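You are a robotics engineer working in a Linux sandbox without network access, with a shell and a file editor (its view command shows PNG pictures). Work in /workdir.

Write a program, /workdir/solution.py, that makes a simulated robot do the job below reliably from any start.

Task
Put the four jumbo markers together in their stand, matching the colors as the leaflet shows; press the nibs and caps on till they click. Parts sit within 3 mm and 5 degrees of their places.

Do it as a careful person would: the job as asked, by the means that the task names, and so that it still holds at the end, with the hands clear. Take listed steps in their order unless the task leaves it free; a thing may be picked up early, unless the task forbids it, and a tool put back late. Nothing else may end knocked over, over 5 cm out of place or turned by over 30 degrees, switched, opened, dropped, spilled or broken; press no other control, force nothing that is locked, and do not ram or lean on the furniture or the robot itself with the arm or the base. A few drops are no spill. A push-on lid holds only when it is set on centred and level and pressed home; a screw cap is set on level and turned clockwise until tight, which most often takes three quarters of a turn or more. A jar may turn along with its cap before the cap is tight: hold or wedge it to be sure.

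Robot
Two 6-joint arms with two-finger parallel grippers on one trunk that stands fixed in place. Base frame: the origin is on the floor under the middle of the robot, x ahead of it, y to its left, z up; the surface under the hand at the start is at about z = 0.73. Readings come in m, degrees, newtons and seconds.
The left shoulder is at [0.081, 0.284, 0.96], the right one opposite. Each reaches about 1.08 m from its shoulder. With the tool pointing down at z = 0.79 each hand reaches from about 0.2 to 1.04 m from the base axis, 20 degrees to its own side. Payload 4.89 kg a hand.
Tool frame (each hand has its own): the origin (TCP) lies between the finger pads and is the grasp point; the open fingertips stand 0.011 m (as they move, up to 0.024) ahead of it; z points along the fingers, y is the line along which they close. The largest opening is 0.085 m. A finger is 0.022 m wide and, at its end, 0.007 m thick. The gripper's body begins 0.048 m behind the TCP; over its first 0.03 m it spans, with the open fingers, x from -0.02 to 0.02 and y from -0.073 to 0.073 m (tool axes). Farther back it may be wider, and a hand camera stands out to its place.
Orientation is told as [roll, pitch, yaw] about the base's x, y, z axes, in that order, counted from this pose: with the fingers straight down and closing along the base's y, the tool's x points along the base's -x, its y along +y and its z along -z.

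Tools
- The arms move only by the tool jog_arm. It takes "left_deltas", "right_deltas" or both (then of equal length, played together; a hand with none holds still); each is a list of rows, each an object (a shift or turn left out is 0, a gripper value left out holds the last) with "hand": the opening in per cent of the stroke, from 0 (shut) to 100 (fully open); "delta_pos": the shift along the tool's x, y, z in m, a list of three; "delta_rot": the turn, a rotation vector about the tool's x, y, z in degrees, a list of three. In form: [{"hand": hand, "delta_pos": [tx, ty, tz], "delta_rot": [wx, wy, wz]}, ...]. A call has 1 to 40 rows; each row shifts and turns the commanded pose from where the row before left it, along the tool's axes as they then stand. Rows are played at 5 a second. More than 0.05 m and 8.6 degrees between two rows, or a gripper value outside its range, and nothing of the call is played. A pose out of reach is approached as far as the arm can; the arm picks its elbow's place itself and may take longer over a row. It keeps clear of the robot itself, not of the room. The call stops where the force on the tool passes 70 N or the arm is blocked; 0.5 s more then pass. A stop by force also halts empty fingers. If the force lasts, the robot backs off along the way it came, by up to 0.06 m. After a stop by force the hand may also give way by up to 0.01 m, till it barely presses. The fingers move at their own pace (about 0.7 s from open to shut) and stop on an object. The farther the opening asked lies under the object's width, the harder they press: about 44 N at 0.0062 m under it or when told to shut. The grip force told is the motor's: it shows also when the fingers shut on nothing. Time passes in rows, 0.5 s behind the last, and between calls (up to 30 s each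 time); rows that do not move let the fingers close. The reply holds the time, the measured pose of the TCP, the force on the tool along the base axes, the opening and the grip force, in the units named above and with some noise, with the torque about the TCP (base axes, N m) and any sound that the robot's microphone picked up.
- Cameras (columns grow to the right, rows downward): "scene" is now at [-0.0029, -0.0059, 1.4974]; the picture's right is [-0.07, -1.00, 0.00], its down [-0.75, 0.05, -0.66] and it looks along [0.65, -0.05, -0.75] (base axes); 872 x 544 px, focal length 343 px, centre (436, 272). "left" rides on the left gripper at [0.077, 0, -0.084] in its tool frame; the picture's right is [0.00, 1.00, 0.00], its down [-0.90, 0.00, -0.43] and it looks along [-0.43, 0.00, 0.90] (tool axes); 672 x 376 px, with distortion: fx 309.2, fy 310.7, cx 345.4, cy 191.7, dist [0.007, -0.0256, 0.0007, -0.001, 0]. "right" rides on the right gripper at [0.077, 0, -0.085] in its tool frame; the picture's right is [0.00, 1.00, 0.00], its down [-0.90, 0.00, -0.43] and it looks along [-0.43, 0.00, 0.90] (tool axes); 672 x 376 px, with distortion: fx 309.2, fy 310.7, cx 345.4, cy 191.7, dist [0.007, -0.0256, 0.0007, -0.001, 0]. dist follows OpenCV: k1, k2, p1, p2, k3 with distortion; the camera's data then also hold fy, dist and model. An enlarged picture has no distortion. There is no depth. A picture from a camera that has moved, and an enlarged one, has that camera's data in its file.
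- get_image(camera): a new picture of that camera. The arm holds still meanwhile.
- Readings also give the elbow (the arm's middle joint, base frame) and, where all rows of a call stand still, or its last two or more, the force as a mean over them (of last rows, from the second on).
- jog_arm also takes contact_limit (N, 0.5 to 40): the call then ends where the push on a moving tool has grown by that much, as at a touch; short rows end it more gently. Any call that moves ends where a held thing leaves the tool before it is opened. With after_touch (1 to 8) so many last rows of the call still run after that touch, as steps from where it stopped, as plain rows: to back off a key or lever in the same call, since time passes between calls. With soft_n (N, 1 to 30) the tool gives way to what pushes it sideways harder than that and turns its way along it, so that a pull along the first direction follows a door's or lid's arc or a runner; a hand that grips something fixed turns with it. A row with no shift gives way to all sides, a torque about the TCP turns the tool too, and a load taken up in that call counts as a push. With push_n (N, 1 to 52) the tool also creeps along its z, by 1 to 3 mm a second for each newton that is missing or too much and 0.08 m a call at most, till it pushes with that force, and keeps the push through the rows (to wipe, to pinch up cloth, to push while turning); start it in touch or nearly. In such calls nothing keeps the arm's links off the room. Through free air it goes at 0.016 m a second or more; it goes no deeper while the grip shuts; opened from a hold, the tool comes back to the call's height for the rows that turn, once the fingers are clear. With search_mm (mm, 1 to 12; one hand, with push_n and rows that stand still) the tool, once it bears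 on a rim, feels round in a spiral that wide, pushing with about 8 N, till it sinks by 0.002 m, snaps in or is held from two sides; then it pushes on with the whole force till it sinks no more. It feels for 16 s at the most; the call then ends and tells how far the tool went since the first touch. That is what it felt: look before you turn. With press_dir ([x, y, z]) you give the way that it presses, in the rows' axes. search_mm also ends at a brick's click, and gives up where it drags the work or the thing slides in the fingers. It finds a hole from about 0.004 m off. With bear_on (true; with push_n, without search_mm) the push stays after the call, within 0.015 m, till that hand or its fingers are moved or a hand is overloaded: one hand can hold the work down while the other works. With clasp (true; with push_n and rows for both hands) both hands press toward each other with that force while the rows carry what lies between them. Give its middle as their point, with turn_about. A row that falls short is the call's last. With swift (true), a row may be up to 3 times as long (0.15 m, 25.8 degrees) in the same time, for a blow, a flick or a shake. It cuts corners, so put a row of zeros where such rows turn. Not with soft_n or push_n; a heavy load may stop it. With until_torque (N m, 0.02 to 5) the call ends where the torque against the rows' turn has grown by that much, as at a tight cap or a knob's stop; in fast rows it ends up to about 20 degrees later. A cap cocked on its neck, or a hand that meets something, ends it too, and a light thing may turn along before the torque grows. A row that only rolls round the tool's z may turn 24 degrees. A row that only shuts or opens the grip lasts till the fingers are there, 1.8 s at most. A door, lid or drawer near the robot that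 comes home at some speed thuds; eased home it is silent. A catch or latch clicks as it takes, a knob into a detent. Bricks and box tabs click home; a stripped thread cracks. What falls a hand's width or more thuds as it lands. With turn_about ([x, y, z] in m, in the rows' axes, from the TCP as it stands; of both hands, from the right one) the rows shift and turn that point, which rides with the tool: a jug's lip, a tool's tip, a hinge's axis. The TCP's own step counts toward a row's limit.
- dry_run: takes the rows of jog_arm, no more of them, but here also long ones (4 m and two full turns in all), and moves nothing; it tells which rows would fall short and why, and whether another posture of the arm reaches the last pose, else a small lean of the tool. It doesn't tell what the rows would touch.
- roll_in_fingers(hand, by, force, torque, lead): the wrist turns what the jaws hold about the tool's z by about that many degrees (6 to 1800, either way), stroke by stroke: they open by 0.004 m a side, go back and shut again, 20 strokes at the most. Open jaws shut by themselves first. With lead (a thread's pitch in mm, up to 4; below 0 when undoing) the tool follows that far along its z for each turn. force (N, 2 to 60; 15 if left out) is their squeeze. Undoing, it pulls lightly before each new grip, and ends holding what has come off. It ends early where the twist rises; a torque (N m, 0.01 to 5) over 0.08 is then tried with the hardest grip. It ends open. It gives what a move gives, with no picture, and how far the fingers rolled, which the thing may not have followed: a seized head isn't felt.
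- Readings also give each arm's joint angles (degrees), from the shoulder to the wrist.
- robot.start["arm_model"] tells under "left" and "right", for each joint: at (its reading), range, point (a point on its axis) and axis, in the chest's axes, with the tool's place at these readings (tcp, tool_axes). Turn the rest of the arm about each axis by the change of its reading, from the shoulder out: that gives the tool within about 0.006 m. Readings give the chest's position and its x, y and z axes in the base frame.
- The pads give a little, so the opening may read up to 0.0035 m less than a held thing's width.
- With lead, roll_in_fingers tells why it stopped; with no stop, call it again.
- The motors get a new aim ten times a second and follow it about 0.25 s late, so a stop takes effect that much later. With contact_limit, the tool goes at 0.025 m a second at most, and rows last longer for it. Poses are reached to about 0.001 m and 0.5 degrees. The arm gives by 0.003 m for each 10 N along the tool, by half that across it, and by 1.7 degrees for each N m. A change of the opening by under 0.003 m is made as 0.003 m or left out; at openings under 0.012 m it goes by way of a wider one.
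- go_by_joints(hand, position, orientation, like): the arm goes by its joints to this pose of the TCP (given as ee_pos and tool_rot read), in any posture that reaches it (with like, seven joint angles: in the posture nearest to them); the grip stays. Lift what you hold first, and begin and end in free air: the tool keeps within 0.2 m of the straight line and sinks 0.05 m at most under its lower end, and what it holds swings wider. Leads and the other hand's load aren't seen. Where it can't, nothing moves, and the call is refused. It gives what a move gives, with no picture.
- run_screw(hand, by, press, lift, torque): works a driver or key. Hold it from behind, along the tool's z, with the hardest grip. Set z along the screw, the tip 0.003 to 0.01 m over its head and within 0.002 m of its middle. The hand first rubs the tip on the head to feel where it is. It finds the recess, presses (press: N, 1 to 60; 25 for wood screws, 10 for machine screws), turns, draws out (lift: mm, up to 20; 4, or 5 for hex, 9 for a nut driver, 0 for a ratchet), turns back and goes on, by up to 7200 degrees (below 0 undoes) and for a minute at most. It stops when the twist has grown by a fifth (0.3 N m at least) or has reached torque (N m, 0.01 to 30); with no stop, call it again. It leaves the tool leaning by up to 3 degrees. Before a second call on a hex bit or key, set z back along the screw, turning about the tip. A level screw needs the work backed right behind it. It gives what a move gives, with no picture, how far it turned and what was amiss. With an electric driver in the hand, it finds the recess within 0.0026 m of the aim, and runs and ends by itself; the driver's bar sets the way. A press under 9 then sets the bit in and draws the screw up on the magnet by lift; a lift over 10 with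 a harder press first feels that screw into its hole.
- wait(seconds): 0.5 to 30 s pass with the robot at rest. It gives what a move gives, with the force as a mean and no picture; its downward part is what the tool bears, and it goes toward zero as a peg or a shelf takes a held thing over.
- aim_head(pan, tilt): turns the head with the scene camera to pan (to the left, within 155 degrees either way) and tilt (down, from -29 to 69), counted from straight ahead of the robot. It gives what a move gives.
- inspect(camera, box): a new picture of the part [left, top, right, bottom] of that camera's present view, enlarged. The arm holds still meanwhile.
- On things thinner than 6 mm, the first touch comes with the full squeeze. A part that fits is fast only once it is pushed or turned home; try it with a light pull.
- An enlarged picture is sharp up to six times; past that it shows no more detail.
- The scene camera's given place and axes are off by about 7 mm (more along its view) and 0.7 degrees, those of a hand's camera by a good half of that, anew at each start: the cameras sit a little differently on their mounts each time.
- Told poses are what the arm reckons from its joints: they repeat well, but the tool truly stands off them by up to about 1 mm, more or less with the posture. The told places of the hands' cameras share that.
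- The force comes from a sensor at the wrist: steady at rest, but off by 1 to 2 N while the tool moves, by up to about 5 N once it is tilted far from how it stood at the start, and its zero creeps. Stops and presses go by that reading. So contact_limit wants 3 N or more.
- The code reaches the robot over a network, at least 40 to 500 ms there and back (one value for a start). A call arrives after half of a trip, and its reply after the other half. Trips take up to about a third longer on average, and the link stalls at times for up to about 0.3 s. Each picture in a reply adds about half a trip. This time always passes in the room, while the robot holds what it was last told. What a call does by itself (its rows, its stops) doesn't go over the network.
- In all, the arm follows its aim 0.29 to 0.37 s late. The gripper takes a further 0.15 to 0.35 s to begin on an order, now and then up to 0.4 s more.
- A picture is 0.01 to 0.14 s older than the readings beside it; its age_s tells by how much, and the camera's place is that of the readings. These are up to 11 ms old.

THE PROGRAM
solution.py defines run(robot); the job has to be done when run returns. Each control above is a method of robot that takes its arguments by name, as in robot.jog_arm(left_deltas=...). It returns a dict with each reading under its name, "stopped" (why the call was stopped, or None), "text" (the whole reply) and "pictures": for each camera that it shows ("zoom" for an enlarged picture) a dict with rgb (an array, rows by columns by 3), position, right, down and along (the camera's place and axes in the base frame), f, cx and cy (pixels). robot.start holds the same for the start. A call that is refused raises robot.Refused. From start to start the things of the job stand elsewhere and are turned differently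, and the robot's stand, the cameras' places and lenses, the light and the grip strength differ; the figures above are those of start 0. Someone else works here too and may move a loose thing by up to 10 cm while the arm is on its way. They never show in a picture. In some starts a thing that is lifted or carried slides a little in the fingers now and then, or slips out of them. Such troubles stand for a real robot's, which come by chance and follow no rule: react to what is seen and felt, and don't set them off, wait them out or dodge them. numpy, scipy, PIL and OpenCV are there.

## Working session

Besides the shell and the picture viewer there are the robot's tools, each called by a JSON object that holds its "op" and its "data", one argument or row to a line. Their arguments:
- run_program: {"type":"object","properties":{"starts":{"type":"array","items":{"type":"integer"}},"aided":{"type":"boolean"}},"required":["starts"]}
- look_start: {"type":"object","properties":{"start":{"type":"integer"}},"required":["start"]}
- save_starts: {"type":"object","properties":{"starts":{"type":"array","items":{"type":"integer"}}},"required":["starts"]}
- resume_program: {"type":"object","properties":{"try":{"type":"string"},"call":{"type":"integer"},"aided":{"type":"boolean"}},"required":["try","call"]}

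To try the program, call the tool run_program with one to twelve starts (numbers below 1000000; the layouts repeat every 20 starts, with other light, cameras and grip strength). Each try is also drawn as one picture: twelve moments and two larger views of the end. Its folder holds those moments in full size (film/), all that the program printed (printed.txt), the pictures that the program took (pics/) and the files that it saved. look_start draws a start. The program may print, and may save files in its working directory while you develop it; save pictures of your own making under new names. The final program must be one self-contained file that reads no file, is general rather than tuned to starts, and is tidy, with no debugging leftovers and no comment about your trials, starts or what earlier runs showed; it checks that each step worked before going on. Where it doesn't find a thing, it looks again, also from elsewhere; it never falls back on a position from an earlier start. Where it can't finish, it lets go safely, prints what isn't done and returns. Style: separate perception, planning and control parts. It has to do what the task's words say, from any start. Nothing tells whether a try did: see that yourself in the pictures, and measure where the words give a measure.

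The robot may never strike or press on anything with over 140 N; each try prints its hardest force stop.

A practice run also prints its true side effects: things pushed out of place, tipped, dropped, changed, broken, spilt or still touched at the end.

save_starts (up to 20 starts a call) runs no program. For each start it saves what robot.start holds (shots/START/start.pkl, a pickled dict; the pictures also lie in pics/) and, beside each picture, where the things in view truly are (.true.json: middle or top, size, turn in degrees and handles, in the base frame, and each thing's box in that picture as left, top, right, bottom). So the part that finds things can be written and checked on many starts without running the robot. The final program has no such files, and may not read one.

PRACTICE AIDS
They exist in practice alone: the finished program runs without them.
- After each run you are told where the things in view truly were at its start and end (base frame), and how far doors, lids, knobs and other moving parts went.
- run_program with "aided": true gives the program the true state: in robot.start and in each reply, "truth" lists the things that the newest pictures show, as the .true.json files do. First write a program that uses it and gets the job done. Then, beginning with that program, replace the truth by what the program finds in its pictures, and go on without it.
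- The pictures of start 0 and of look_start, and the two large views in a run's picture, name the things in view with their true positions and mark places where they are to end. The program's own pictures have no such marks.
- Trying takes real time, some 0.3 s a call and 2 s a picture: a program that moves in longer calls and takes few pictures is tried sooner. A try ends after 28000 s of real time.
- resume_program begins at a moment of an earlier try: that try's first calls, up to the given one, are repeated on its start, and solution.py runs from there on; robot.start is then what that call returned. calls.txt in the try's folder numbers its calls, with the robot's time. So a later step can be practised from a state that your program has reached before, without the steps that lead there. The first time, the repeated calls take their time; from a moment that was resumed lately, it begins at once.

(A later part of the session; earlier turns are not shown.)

```bash
cd /workdir; ls; wc -l src/*; cat dev/mk.sh
```

```text
dev
pics
runs
shots
solution.py
src
src_016
start0
  183 src/a_head.py
  260 src/b_see.py
  232 src/c_see.py
  402 src/d_plan.py
  204 src/e_control.py
  408 src/f_job.py
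 1689 total
#!/bin/bash
# mk.sh [extra files]: solution.py = src + extras
cd /workdir && cat src/*.py "$@" > solution.py && python -c "import ast;ast.parse(open('solution.py').read())" && wc -l solution.py
```

```bash
cd /workdir; cat src/a_head.py src/b_see.py
```

```text
"""Put four jumbo markers together in their stand: barrels, ink cores, nibs, caps.

The file has five parts: the kit's dimensions, perception, planning, control and the job.
Lengths are in metres and angles in degrees, in the robot's base frame unless said otherwise.
"""
import collections
import contextlib
import copy
import itertools
import re
from dataclasses import dataclass

import cv2
import numpy as np
from scipy import ndimage
from scipy.optimize import least_squares
from scipy.spatial.transform import Rotation

# ======================================================================================
# The kit, and a little geometry
# ======================================================================================

MM = 0.001
UP = np.array([0.0, 0.0, 1.0])
HANDS = {"left": 1, "right": -1}
COLOURS = ("pink", "yellow", "green", "blue")
STEPS = ("barrel", "core", "nib", "cap")  # the leaflet's order


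@dataclass
class Kind:
    """A kind of part: a solid of revolution, and how it goes into its marker."""
    pieces: list  # convex pieces from foot to head: (is coloured, [(height, radius), ...] in mm)
    grip: float  # height over the foot at which it is held
    seat: float  # height of its foot over the stand's top when it is in place
    mouth: float  # the same, when it rests on the rim that it has to pass
    clicks: bool
    release: float = 0.0  # how far short of its seat the fingers have to let go of it

    @property
    def length(self):
        return self.pieces[-1][1][-1][0] * MM

    @property
    def racked(self):
        return not self.clicks

    @property
    def radius(self):
        return max(r for _, circles in self.pieces for _, r in circles) * MM

    @property
    def widest(self):
        """The heights between which it has its full radius."""
        heights = [h * MM for _, circles in self.pieces for h, r in circles if r * MM == self.radius]
        return heights[0], heights[-1]


KINDS = {
    "barrel": Kind([(True, [(0, 9), (1, 10), (30, 10)]), (False, [(30, 10), (70, 10)]),
                    (True, [(70, 10), (78, 10)]), (True, [(78, 7.5), (85, 7.5)])],
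                   grip=0.070, seat=-0.025, mouth=0.0, clicks=False),
    "core": Kind([(True, [(0, 4), (1.5, 5.2), (8.8, 5.2)]), (False, [(8.8, 5.2), (79.2, 5.2)]),
                  (True, [(79.2, 5.2), (86.5, 5.2), (88, 4)])],
                 grip=0.080, seat=-0.017, mouth=0.060, clicks=False, release=0.009),
    "nib": Kind([(True, [(0, 10), (24, 10)]), (False, [(24, 7.5), (30, 7.5), (40, 3.6)]),
                 (True, [(40, 2.6), (44, 2.6), (48, 1)])],
                grip=0.012, seat=0.053, mouth=0.060, clicks=True),
    "cap": Kind([(True, [(0, 10), (32, 10), (34, 8.5)])],
                grip=0.018, seat=0.077, mouth=0.083, clicks=True),
}
NECK, NECK_RADIUS = (0.024, 0.030), 0.0075  # the nib's white neck above its sleeve
RING_RADIUS, RING_HEIGHT, HOLE_RADIUS, PITCH = 0.018, 0.0006, 0.0105, 0.056
RING = [(True, [(RING_HEIGHT / MM, RING_RADIUS / MM)])]

# The board that carries the stand, measured from the middle of the stand's top.
TABLE_LEVEL, MAT_LEVEL, RACK_LEVEL = -0.047, -0.030, -0.006
TABLE = (-2.0, 2.0, -2.0, 2.0, TABLE_LEVEL)  # x from, x to, y from, y to, top
MAT = (-0.185, 0.135, -0.370, 0.370, MAT_LEVEL)
STAND = (-0.032, 0.032, -0.119, 0.119, 0.0)
RACKS = [(0.052, 0.088, 0.140, 0.350, RACK_LEVEL), (0.052, 0.088, -0.350, -0.140, RACK_LEVEL)]
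ROW = [side * (0.161 + k * PITCH) for side in (1, -1) for k in range(4)]
RACK_X, PEG_X, PEG_RADIUS, PEG_HEIGHT = 0.070, -0.060, 0.007, 0.005
TABLE_HINT = 0.73  # about where the table is, until the hands' cameras have measured it


def unit(v):
    return v / np.linalg.norm(v, axis=-1, keepdims=True)


def turn(axis, degrees):
    return Rotation.from_euler(axis, degrees, degrees=True).as_matrix()


def heading(degrees):
    return turn("z", degrees)[:, 0]


def azimuth(v):
    return np.degrees(np.arctan2(v[1], v[0]))


def wrap(degrees):
    return (degrees + 180.0) % 360.0 - 180.0


def angle_between(a, b):
    return np.degrees(np.arccos(np.clip(unit(a) @ unit(b), -1, 1)))


def basis(axis):
    """Columns x, y, z with z along the axis and y level."""
    side = np.cross(UP, axis)
    y = unit(side) if np.linalg.norm(side) > 1e-3 else unit(np.cross(axis, [1.0, 0, 0]))
    return np.column_stack([np.cross(y, axis), y, axis])


@dataclass
class Frame:
    """An origin and three axes (the columns of a matrix)."""
    origin: np.ndarray
    axes: np.ndarray

    def to_world(self, points):
        return self.origin + np.asarray(points) @ self.axes.T

    def to_local(self, points):
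        return (np.asarray(points) - self.origin) @ self.axes

    def shifted(self, shift):
        return Frame(self.origin + shift, self.axes)

    def then(self, other):
        return Frame(self.to_world(other.origin), self.axes @ other.axes)

    def inverse(self):
        return Frame(-self.origin @ self.axes, self.axes.T)


@dataclass
class Pose:
    """Where a solid of revolution is: the middle of its foot, and the way to its head."""
    foot: np.ndarray
    axis: np.ndarray

    def at(self, height):
        return self.foot + height * self.axis

    def flipped(self, length):
        return Pose(self.at(length), -self.axis)

    def moved_by(self, frame):
        return Pose(frame.to_world(self.foot), frame.axes @ self.axis)


def joint_height(kind):
    """The height over the stand's top (mm) from which a part shows when it is in place."""
    return (kind.seat if kind.clicks else kind.mouth) / MM


def marker_pieces(steps_done):
    """What shows of a marker after so many steps, with heights counted from the stand's top."""
    pieces, ceiling = [], np.inf
    for kind in [KINDS[name] for name in STEPS[:steps_done]][::-1]:
        pieces = clip_pieces(kind.pieces, kind.seat / MM, joint_height(kind), ceiling) + pieces
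        ceiling = min(ceiling, joint_height(kind))
    return RING + pieces


def marker_top(steps_done):
    return marker_pieces(steps_done)[-1][1][-1][0] * MM


def clip_pieces(pieces, lift, low, high):
    """The pieces, lifted and cut to the heights between low and high (all in mm)."""
    kept = []
    for coloured, circles in pieces:
        heights, radii = (np.array(circles, float) + (lift, 0)).T
        if min(heights[-1], high) - max(heights[0], low) > 0.5:
            cut = np.unique(np.clip(heights, low, high))
            kept.append((coloured, list(zip(cut, np.interp(cut, heights, radii)))))
    return kept


# ======================================================================================
# Perception
# ======================================================================================

PLAIN, COLOURED, PALE = 0, 1, 2
CIRCLE = np.array([(np.cos(a), np.sin(a), 0) for a in np.linspace(0, 2 * np.pi, 36, endpoint=False)])


def camera_frame(picture):
    u, _, vt = np.linalg.svd(np.column_stack([picture[k] for k in ("right", "down", "along")]))
    return Frame(np.array(picture["position"], float), u @ vt)


class View:
    """An undistorted picture, the frame of its camera, and a mask of the pixels to leave aside."""

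    def __init__(self, picture, camera):
        self.rgb = cv2.GaussianBlur(picture["rgb"].astype(np.float32), (0, 0), 0.8)
        self.camera = camera
        self.hidden = np.zeros(self.rgb.shape[:2], bool)
        self.f = picture["f"]
        self.centre = np.array([picture["cx"], picture["cy"]]) - 0.5
        self.size = np.array(self.rgb.shape[1::-1])
        self.tints = {}

    def without(self, solids=(), hulls=()):
        """This view with more left aside: solids as (pieces, pose), and the hulls of sets of points."""
        mask = np.zeros(self.hidden.shape, np.uint8)
        for pieces, pose in solids:
            for _, pixels, _ in silhouettes(self, pieces, pose):
                paint(mask, pixels, 1)
        for points in hulls:
            paint(mask, cv2.convexHull(self.project(points).astype(np.float32))[:, 0], 1)
        view = copy.copy(self)
        view.hidden = self.hidden | (cv2.dilate(mask, np.ones((7, 7))) > 0)
        return view

    def project(self, points):
        local = self.camera.to_local(points)
        return self.centre + self.f * local[..., :2] / np.maximum(local[..., 2:], 0.005)

    def shows(self, points, border=0):
        pixels = self.project(points)
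        return np.all((pixels >= border) & (pixels <= self.size - 1 - border), axis=-1)

    def on_level(self, pixels, z):
        """Where the rays through these pixels meet the level z."""
        flat = (np.asarray(pixels, float) - self.centre) / self.f
        rays = np.concatenate([flat, np.ones_like(flat[..., :1])], axis=-1) @ self.camera.axes.T
        return self.camera.origin + rays * (z - self.camera.origin[2]) / np.minimum(rays[..., 2:], -0.01)

    def scale(self, point):
        """Pixels to the metre at this point."""
        return self.f / max(self.camera.to_local(point)[2], 0.02)

    def tint(self, colour):
        """How clearly each pixel has the colour, from 0 to 1, whatever its brightness."""
        if colour not in self.tints:
            r, g, b = cv2.split(self.rgb)
            lead = {"pink": np.minimum(r - g, r + b - 2 * g), "yellow": g - b - np.abs(r - g),
                    "green": g - np.maximum(r, b), "blue": b - np.maximum(r, g)}[colour]
            self.tints[colour] = np.clip((lead / (self.rgb.max(axis=2) + 10) - 0.1) / 0.35, 0, 1)
        return self.tints[colour]

    def darkness(self):
        return np.clip((45 - self.rgb.max(axis=2)) / 25, 0, 1)


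def sample(image, pixels):
    grid = np.asarray(pixels, np.float32).reshape(len(pixels), -1, 2)
    values = cv2.remap(image, grid, None, cv2.INTER_LINEAR, borderMode=cv2.BORDER_REPLICATE)
    return values.reshape(np.shape(pixels)[:-1] + image.shape[2:])


def silhouettes(view, pieces, pose):
    """Each piece's outline as (is coloured, pixels, points), the farthest piece first."""
    axes, eye = basis(pose.axis), (view.camera.origin - pose.foot) @ pose.axis / MM
    outlines = []
    for coloured, circles in sorted(pieces, key=lambda p: -max(p[1][0][0] - eye, eye - p[1][-1][0])):
        points = pose.foot + np.concatenate([CIRCLE * r + UP * h for h, r in circles]) * MM @ axes.T
        pixels = view.project(points)
        hull = cv2.convexHull(pixels.astype(np.float32), returnPoints=False)[:, 0]
        outlines.append((coloured, pixels[hull], points[hull]))
    return outlines


def paint(canvas, pixels, value):
    cv2.fillConvexPoly(canvas, np.round(np.clip(pixels, -5000, 5000) * 16).astype(np.int32), value, shift=4)


def colour_edges(view, pieces, pose):
    """Points where the model's colour ends, with the picture's normals that lead out of it."""
    labels = np.zeros(view.rgb.shape[:2], np.uint8)
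    spacing = max(2.0, 0.8 * MM * view.scale(pose.foot))
    points, normals = [], []
    for coloured, pixels, corners in silhouettes(view, pieces, pose):
        paint(labels, pixels, COLOURED if coloured else PLAIN)
        sides = np.roll(pixels, -1, axis=0) - pixels
        run = np.concatenate([[0], np.cumsum(np.linalg.norm(sides, axis=1) + 1e-9)])
        place = np.interp(np.arange(0, run[-1], max(spacing, run[-1] / 400)), run, np.arange(len(run)))
        side, share = place.astype(int), (place % 1)[:, None]
        points.append(corners[side] * (1 - share) + np.roll(corners, -1, axis=0)[side] * share)
        normals.append(unit(sides[side][:, ::-1] * (1, -1) + 1e-12))
    points, normals = np.concatenate(points), np.concatenate(normals)
    shown = view.shows(points, border=4)
    points, normals = points[shown], normals[shown]
    pixels = view.project(points)
    inner, outer = (labels[tuple(np.round(pixels + k * normals).astype(int).T[::-1])] for k in (-1.8, 1.8))
    edge = (inner != outer) & ~view.hidden[tuple(np.round(pixels).astype(int).T[::-1])]
    return points[edge], (normals * np.where(inner == COLOURED, 1, -1)[:, None])[edge]


def seek_edges(view, tint, points, normals, reach):
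    """How far along each normal the colour really ends (pixels), and whether it clearly does."""
    scale = view.scale(points.mean(axis=0))
    width, span = int(np.clip(0.8 * MM * scale, 2, 5)), int(max(3, reach * scale))
    steps = np.arange(-span - width, span + width + 1)
    pixels = view.project(points)
    line = sample(tint, pixels[:, None] + steps[:, None] * normals[:, None])
    kernel = np.concatenate([np.ones(width), [0], -np.ones(width)]) / width
    drop = ndimage.correlate1d(line, kernel, axis=1)[:, width:-width]
    steps = steps[width:-width]
    best = np.argmax(drop * (1 - 0.4 * (steps / span) ** 2), axis=1)
    fine = steps[best][:, None] + np.arange(-2.5, 2.6, 0.5)
    colours = sample(view.rgb, pixels[:, None] + fine[..., None] * normals[:, None])
    change = np.square(np.diff(colours, axis=1)).sum(axis=2) ** 2 + 1e-6
    offsets = ((fine[:, 1:] - 0.25) * change).sum(axis=1) / change.sum(axis=1)
    return offsets, drop[np.arange(len(best)), best] > 0.2


@dataclass
class Prior:
    """What is known of a pose beforehand: the spread of a point on its axis, and of its lean."""
    pose: Pose
    spread: tuple  # mm, along the three axes
    lean: tuple  # degrees, toward the three axes
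    height: float = 0.0
    axes: np.ndarray = None

    def equations(self, pose):
        """Weighted rows and misfits for a step (shift in mm, turn about the prior's point in degrees)."""
        axes = np.eye(3) if self.axes is None else self.axes
        rows = np.zeros((6, 6))
        rows[:3, :3] = axes.T
        rows[3:, 3:] = np.cross(pose.axis, axes.T)
        misfit = np.concatenate([(self.pose.at(self.height) - pose.at(self.height)) @ axes / MM,
                                 np.degrees((self.pose.axis - pose.axis) @ axes)])
        weights = 1 / np.array(self.spread + self.lean, float)
        return rows * weights[:, None], misfit * weights


def fit(views, colour, pieces, prior, reach=4 * MM, shaded=False):
    """Fit a model to the edges of its colour; gives the pose and the share of edges confirmed."""
    pose, share = prior.pose, 0.0
    tints = [np.maximum(v.tint(colour), v.darkness()) if shaded else v.tint(colour) for v in views]
    for span in np.repeat(np.geomspace(reach, 0.8 * MM, 4), 2):
        pivot = pose.at(prior.height)
        rows, misfits, slack, expected = [], [], [], 0
        for view, tint in zip(views, tints):
            points, normals = colour_edges(view, pieces, pose)
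            expected += len(points)
            if len(points) < 6:
                continue
            offsets, clear = seek_edges(view, tint, points, normals, span)
            local = view.camera.to_local(points)
            slope = np.column_stack([normals, -(normals * local[:, :2]).sum(axis=1) / local[:, 2]])
            slope = slope @ view.camera.axes.T
            pixel = local[:, 2] / view.f / MM
            swing = np.radians(np.cross((points - pivot) / MM, slope))
            rows.append(np.column_stack([slope, swing, pixel])[clear])
            misfits.append((offsets * pixel)[clear])
            slack.append(np.maximum(0.5, 1.2 * pixel)[clear])
        if sum(map(len, rows)) < 6:
            return pose, 0.0
        rows, misfits, slack = np.concatenate(rows), np.concatenate(misfits), np.concatenate(slack)
        step = robust_step(rows, misfits, np.maximum(slack, span / MM / 3) / 2, *prior.equations(pose))
        axis = Rotation.from_rotvec(step[3:6], degrees=True).apply(pose.axis)
        pose = Pose(pivot + step[:3] * MM - prior.height * axis, axis)
        share = np.sum(np.abs(misfits - rows @ step) < slack) / expected
    return pose, share


def robust_step(rows, misfits, spread, prior_rows, prior_misfits):
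    """Least squares that ignores strays; the last unknown is a blur that widens every outline."""
    known = np.zeros((7, 7))
    known[:6, :6] = prior_rows.T @ prior_rows + 1e-3 * np.eye(6)
    known[6, 6] = 1 / 0.3 ** 2
    pull = np.append(prior_rows.T @ prior_misfits, 0)
    step = np.zeros(7)
    for _ in range(4):
        weights = min(1, 30 / len(rows)) / (spread ** 2 + (misfits - rows @ step) ** 2)
        step = np.linalg.solve(known + rows.T * weights @ rows, pull + rows.T * weights @ misfits)
    return step


def level_grid(low, high, z, cell):
    x, y = np.meshgrid(*(np.arange(a, b, cell) for a, b in zip(low, high)), indexing="ij")
    return np.dstack([x, y, np.full_like(x, z)])


def find_rings(view, z, around=(0.6, 0.0), reach=0.5):
    """Rows of four patches that may be the stand's rings, as their middles by colour; the likeliest first."""
    cell = 2 * MM
    grid = level_grid(np.subtract(around, reach), np.add(around, reach), z, cell)
    radius = np.hypot(*np.mgrid[-13:14, -13:14]) * cell
    ring = (radius > HOLE_RADIUS + MM) & (radius < RING_RADIUS - MM)
    halo = (radius > RING_RADIUS + 2 * MM) & (radius < RING_RADIUS + 7 * MM)
    kernel = (ring / ring.sum() - halo / halo.sum()).astype(np.float32)
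    pixels, shown, peaks = view.project(grid), view.shows(grid), []
    for colour in COLOURS:
        score = cv2.filter2D(sample(view.tint(colour), pixels) * shown, -1, kernel)
        tops = (score == cv2.dilate(score, np.ones((11, 11)))) & (score > 0.1)
        peaks.append(sorted(zip(score[tops], grid[tops]), key=lambda peak: -peak[0])[:6])
    for four in sorted(itertools.product(*peaks), key=lambda four: -sum(score for score, _ in four)):
        rings = dict(zip(COLOURS, (point for _, point in four)))
        stand, slots = stand_from_rings(rings)
        if all(np.linalg.norm(stand.to_world([0, slots[c], 0]) - rings[c]) < 6 * MM for c in COLOURS):
            yield rings


def stand_from_rings(rings):
    """The stand's frame (y along the row, to the left) and each colour's place along it."""
    order = sorted(COLOURS, key=lambda colour: rings[colour][1])
    stand = Frame(np.mean(list(rings.values()), axis=0), turn("z", azimuth(rings[order[3]] - rings[order[0]]) - 90))
    return stand, {colour: (k - 1.5) * PITCH for k, colour in enumerate(order)}


def ring_outlines(view, stand):
    """The pixels on the outer edge of each ring in this view, by colour."""
    outlines = {}
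    for colour, middle in next(find_rings(view, stand.origin[2], stand.origin[:2], 0.16), {}).items():
        pose, share = fit([view], colour, RING, Prior(Pose(middle, UP), (5, 5, 10), (1, 1, 1)))
        if share > 0.6:
            points, normals = colour_edges(view, RING, pose)
            offsets, clear = seek_edges(view, view.tint(colour), points, normals, MM)
            outlines[colour] = (view.project(points) + offsets[:, None] * normals)[clear]
    return outlines


def calibrate(sightings, mount, stand, slots):
    """A hand camera's mount and the stand's frame, from (tool, view, ring outlines) on several sides."""
    def unpack(x):
        error = Frame(x[:3] * MM, Rotation.from_rotvec(x[3:6], degrees=True).as_matrix())
        return mount.then(error), Frame(stand.origin + x[6:9] * MM, turn("z", x[9]) @ stand.axes)

    def misfits(x):
        camera, guess = unpack(x)
        parts = [x[:3] / 3, x[3:6] / 0.4]
        for tool, view, outlines in sightings:
            view.camera = tool.then(camera)
            for colour, pixels in outlines.items():
                middle = guess.to_world([0, slots[colour], RING_HEIGHT])
                spokes = view.on_level(pixels, middle[2]) - middle
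                parts.append((np.linalg.norm(spokes, axis=1) - RING_RADIUS) / MM - x[10])
        return np.concatenate(parts)

    rough = least_squares(misfits, np.zeros(11))
    result = least_squares(misfits, rough.x, loss="soft_l1", f_scale=0.4)
    return *unpack(result.x), np.median(np.abs(result.fun)) * MM
```

```bash
cd /workdir; cat src/c_see.py
```

```text
CELL, WALL, HEAP = 0.01, 0.9, 0.07  # the clutter map's cell; how high a wall and a heap of cloth are
MAP_LOW, MAP_HIGH = np.array([-0.18, -0.9]), np.array([0.6, 0.9])


@dataclass
class Sighting:
    name: str
    colour: str
    pose: Pose
    share: float  # of its edges that the pictures confirm


def overlap(view, colour, pieces, pose):
    """How well the model matches the colour in and around it: from 0 to 1, and in pixels explained."""
    outlines = silhouettes(view, pieces, pose)
    corners = np.concatenate([pixels for _, pixels, _ in outlines])
    halo = int(4 * MM * view.scale(pose.foot)) + 1
    low = np.clip(corners.min(axis=0) - halo, 0, view.size).astype(int)
    high = np.clip(corners.max(axis=0) + halo + 1, 0, view.size).astype(int)
    window = np.s_[low[1]:high[1], low[0]:high[0]]
    tint, shown = view.tint(colour)[window], ~view.hidden[window]
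    if tint.size == 0:
        return 0.0, 0.0
    labels = np.zeros(tint.shape, np.uint8)
    for coloured, pixels, _ in outlines:
        paint(labels, pixels - low, COLOURED if coloured else PALE)
    tint = np.where(labels == PALE, np.maximum(2 * tint - 1, 0), tint)
    inside = (labels == COLOURED) & shown
    around = (cv2.dilate(labels, np.ones((2 * halo + 1,) * 2)) > 0) & shown & ~inside
    right, wrong = tint[inside].sum(), (1 - tint[inside]).sum() + tint[around].sum()
    return right / (right + wrong + 1), right - wrong / 2


def resting_poses(view, kind, pixel, board):
    """Poses at rest (in a rack, lying, or a short part on end) that put a coloured end of it at this pixel."""
    if kind.racked:
        head = view.on_level(pixel, board.level(MAT_LEVEL) + kind.length - 0.006)
        holes = board.frame.to_world([(RACK_X, y, MAT_LEVEL) for y in ROW])
        if np.linalg.norm((holes - head)[:, :2], axis=1).min() < 0.015:
            yield Pose(min(holes, key=lambda hole: np.linalg.norm(hole - head)), UP)
    for _, circles in (kind.pieces[0], kind.pieces[-1]) if kind.racked else kind.pieces[:1]:
        height = (circles[0][0] + circles[-1][0]) / 2 * MM
        ways = [(heading(a), kind.radius) for a in range(0, 360, 6 if kind.racked else 12)]
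        ways += [] if kind.racked else [(UP, height), (-UP, kind.length - height)]
        for (axis, over), level in itertools.product(ways, (STAND[4], RACK_LEVEL, MAT_LEVEL, TABLE_LEVEL)):
            pose = Pose(view.on_level(pixel, board.level(level) + over) - height * axis, axis)
            if level in (board.floor(pose.at(kind.length / 2), margin) for margin in (0, 6 * MM)):
                yield pose


def shown_pieces(kind, pose, board):
    """A part's pieces, less what a rack hides of them."""
    if board.in_rack(pose):
        return clip_pieces(kind.pieces, 0, (RACK_LEVEL - MAT_LEVEL) / MM + 0.5, np.inf)
    return kind.pieces


def find_parts(view, colour, board):
    """The loose parts of this colour in the view, the clearest first."""
    guesses = []
    for pixel, name in itertools.product(colour_patches(view, colour, board), board.still_loose(colour)):
        kind = KINDS[name]
        for pose in likeliest(view, colour, kind, list(resting_poses(view, kind, pixel, board)), board):
            guess = refine([view], Sighting(name, colour, pose, 0), board)
            match, area = overlap(view, colour, shown_pieces(kind, pose, board), guess.pose)
            if match + board.in_rack(pose) / 4 > 0.5 and guess.share > 0.5:
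                guesses.append((area * guess.share * (1 + board.in_rack(pose)), guess))
    found = []
    for _, guess in sorted(guesses, key=lambda item: -item[0]):
        if not any(guess.name == other.name or clash(view, guess, other) for other in found):
            found.append(guess)
    return found


def likeliest(view, colour, kind, poses, board):
    """The few of these poses that are worth a fit: the best matches among those that differ much."""
    matches = [overlap(view, colour, shown_pieces(kind, pose, board), pose)[0] + board.in_rack(pose) / 4 for pose in poses]
    chosen = []
    for index in np.argsort(matches)[::-1]:
        pose = poses[index]
        if len(chosen) == 3 or matches[index] < max(0.35, 0.7 * max(matches)):
            break
        if all(pose.axis @ other.axis < 0.5 or abs(pose.foot[2] - other.foot[2]) > 0.01 for other in chosen):
            chosen.append(pose)
    return chosen


def colour_patches(view, colour, board):
    """The middle pixels of the patches of a colour that may belong to a part."""
    glint = 2 * int(2.5 * MM * view.scale(view.on_level(view.size / 2, board.level(MAT_LEVEL)))) + 1
    mask = cv2.morphologyEx(((view.tint(colour) > 0.5) & ~view.hidden).astype(np.uint8), cv2.MORPH_OPEN, np.ones((3, 3)))
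    _, _, stats, middles = cv2.connectedComponentsWithStats(cv2.morphologyEx(mask, cv2.MORPH_CLOSE, np.ones((glint,) * 2)))
    for pixel, count in zip(middles[1:], stats[1:, cv2.CC_STAT_AREA]):
        point = view.on_level(pixel, board.level(MAT_LEVEL))
        if 40 < count / (view.scale(point) * MM) ** 2 < 3000 and not board.is_cluttered(point):
            yield pixel


def in_full_view(view, part):
    spine = part.pose.at(np.linspace(0, KINDS[part.name].length, 5)[:, None])
    if not view.shows(spine, border=KINDS[part.name].radius * view.scale(spine[2])).all():
        return False
    return not view.hidden[tuple(view.project(spine).astype(int).T[::-1])].any()


def clash(view, a, b):
    """Whether two sightings explain the same patch of the picture."""
    def spine(sighting):
        return view.project(sighting.pose.at(np.linspace(0.1, 0.9, 12)[:, None] * KINDS[sighting.name].length))
    gap = np.linalg.norm(spine(a)[:, None] - spine(b), axis=2).min()
    return gap < 7 * MM * view.scale(a.pose.foot)


def hollowness(view, colour, pose):
    """From 0 for a cap's flat top to 1 for its mouth, which is darker than the rim beyond it; None if unseen."""
    spokes, toward = CIRCLE @ basis(pose.axis).T, unit(view.camera.origin - pose.foot)
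    radii = np.arange(0, 10.6, 0.5)
    pixels = view.project(pose.foot + spokes[spokes @ toward < 0.15, None] * radii[:, None] * MM)
    light = np.log(sample(view.rgb, pixels).max(axis=2) + 4)
    tint = sample(np.maximum(view.tint(colour), view.darkness()) * ~view.hidden, pixels)
    inside, rim = radii < 6.2, (radii > 6.8) & (tint > 0.7 * np.minimum(tint[:, :1], 0.8))
    usable = (tint[:, inside].min(axis=1) > 0.15) & rim.any(axis=1)
    if toward @ pose.axis > -0.35 or usable.mean() < 0.5:
        return None
    rise = np.where(rim, light, 0).max(axis=1) - light[:, inside].min(axis=1)
    return np.clip(np.median(rise[usable]) / 0.25, 0, 1)


def refine(views, part, board, level=0.7):
    """The sighting as these views have it; `level` (mm, degrees) is how far it may be off its floor."""
    kind = KINDS[part.name]
    lean = (level,) * 3 if abs(part.pose.axis[2]) > 0.95 else (15, 15, level)
    prior = Prior(part.pose, (6, 6, level), lean, kind.grip)
    pose, share = fit(views, part.colour, shown_pieces(kind, part.pose, board), prior, (3.5 + level) * MM)
    return Sighting(part.name, part.colour, pose, share)


def orient(views, sightings, board):
    """The best joint fit to several views, from these sightings of one part and their reverses."""
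    name, colour, scored = sightings[0].name, sightings[0].colour, []
    kind = KINDS[name]
    sleeve = NECK[0] if name == "nib" else kind.length
    for level, penalty in ((0.7, 0), (8, 0.25)):  # it lies flat, or leans on something
        for pose in [pose for part in sightings for pose in (part.pose, part.pose.flipped(sleeve))]:
            guess = refine(views, Sighting(name, colour, pose, 0), board, level)
            score = guess.share + np.mean([overlap(view, colour, kind.pieces, guess.pose)[0] for view in views])
            if name == "cap":
                ends = [hollowness(view, colour, guess.pose) for view in views]
                score += max([end for end in ends if end is not None], default=0.5) / 2
            scored.append((score - penalty, guess))
        if max(guess.share for _, guess in scored) > 0.75:
            break
    return max(scored, key=lambda item: item[0])[1]


def pose_in_hand(view, tool, colour, kind, held):
    """Where a held part is in the tool's frame: it may have slid or turned between the pads."""
    def edge_count(pose):
        return len(colour_edges(view, kind.pieces, pose)[0]) + 1

    def attempt(pose, across, lean, reach):
        axes = tool.axes @ np.column_stack([np.cross([0, 1, 0], pose.axis), [0, 1, 0], pose.axis])
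        prior = Prior(pose.moved_by(tool), (across, 0.5, 4), (lean, 0.7, lean), kind.grip, axes)
        pose, share = fit([view], colour, kind.pieces, prior, reach, shaded=True)
        return pose, share * min(1, 1.2 * edge_count(pose) / edge_count(held.moved_by(tool)))

    best = attempt(held, 0.8, 2, 3 * MM)
    for swing, across, along in itertools.product((0, 12, -12, 25, -25), (0, 6, -6), (0, -6, 6, -12)):
        if best[1] > 0.7:
            break
        axis = turn("y", swing) @ held.axis
        point = held.at(kind.grip + along * MM) + across * MM * np.cross([0, 1, 0], held.axis)
        other = attempt(Pose(point - kind.grip * axis, axis), 4, 8, 5 * MM)
        best = other if other[1] > best[1] + 0.15 else best
    return best[0].moved_by(tool.inverse()), best[1]


def marker_pose(views, colour, steps_done, expected):
    """Where a marker stands, from the parts that it has so far."""
    prior = Prior(expected, (2, 2, 1.5), (1.5,) * 3, marker_top(steps_done) / 2)
    return fit(views, colour, marker_pieces(steps_done), prior, shaded=True)


def seating(views, colour, name, expected):
    """The marker's pose and how far its topmost part stands proud of its seat; None if that isn't there."""
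    kind, step = KINDS[name], STEPS.index(name)
    joint = joint_height(kind)
    upper = clip_pieces(kind.pieces, kind.seat / MM, joint, np.inf)
    lower = RING + clip_pieces(marker_pieces(step), 0, 0, joint)
    above = [(clip_pieces(marker_pieces(step + 1), 0, joint - 1, joint + 12), expected)]
    marker, _ = fit([view.without(above) for view in views], colour, lower, Prior(expected, (1.5, 1.5, 0.7), (1.5,) * 3))
    views = [view.without([(clip_pieces(marker_pieces(step + 1), 0, joint - 3, joint + 3), marker)]) for view in views]
    best, best_share = None, 0.5
    for guess in (0, 5 * MM, 10 * MM, 16 * MM):
        prior = Prior(Pose(marker.at(guess), marker.axis), (0.6, 0.6, 5), (1.5,) * 3, joint * MM)
        pose, share = fit(views, colour, upper, prior, 3 * MM)
        if share > best_share:
            best, best_share = pose, share + 0.05
    return marker, None if best is None else (best.foot - marker.foot) @ marker.axis


def clutter_heights(view, stand):
    """How high the things around the board rise over each cell of a grid on the table."""
    def beyond_mat(points):
        x, y = points[..., 0], points[..., 1]
        return np.max([MAT[0] - x, x - MAT[1], MAT[2] - y, y - MAT[3]], axis=0)

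    grid = level_grid(MAP_LOW, MAP_HIGH, TABLE_LEVEL, CELL)
    pixels, x = view.project(stand.to_world(grid)), grid[..., 0]
    r, g, b = cv2.split(sample(view.rgb, pixels) + 4)
    warmth, yellowness = np.log(r / b), np.log(g / b) - 1.5 * np.log(r / g)
    beyond = np.minimum(beyond_mat(grid), beyond_mat(stand.to_local(view.on_level(pixels, stand.origin[2] + MAT_LEVEL))))
    rim = (beyond > 0.02) & (beyond < 0.045) & (x < 0)
    wood, mat = np.median(warmth[rim]), np.median(warmth[beyond < -0.03])
    cloth = solid_patches((yellowness > np.median(yellowness[rim]) + 0.25) & (beyond > 0.008), 3, 0.008)
    glare = np.interp(r, (225, 255), (0.35, 0.6))  # wood loses its colour where it is overlit
    pale = (warmth < np.maximum(wood - glare * (wood - mat), 0.04)) & (beyond > 0.008)
    walls = ndimage.binary_opening((pale | ~view.shows(stand.to_world(grid))).mean(axis=0) > 0.85, np.ones(3))
    heights = (solid_patches(pale & (x > MAT[1]), 7, 0.004) | walls) * WALL
    for row in range(1, len(heights)):  # a card leans back from its foot; a wall runs on from the front
        heights[row] = np.minimum(heights[row], heights[row - 1] + np.where(heights[row - 1], 2, 0.5) * CELL)
    return np.maximum(heights, np.minimum(1.5 * CELL * ndimage.distance_transform_edt(cloth), HEAP))


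def solid_patches(mask, width, area):
    """The mask's large patches, with their holes filled and without what is under `width` cells wide."""
    mask = cv2.morphologyEx(mask.astype(np.uint8), cv2.MORPH_CLOSE, np.ones((3, 3)))
    mask = cv2.morphologyEx(ndimage.binary_fill_holes(mask).astype(np.uint8), cv2.MORPH_OPEN, np.ones((width,) * 2))
    patches, _ = ndimage.label(mask)
    return (patches > 0) & (np.bincount(patches.ravel())[patches] * CELL ** 2 > area)
```

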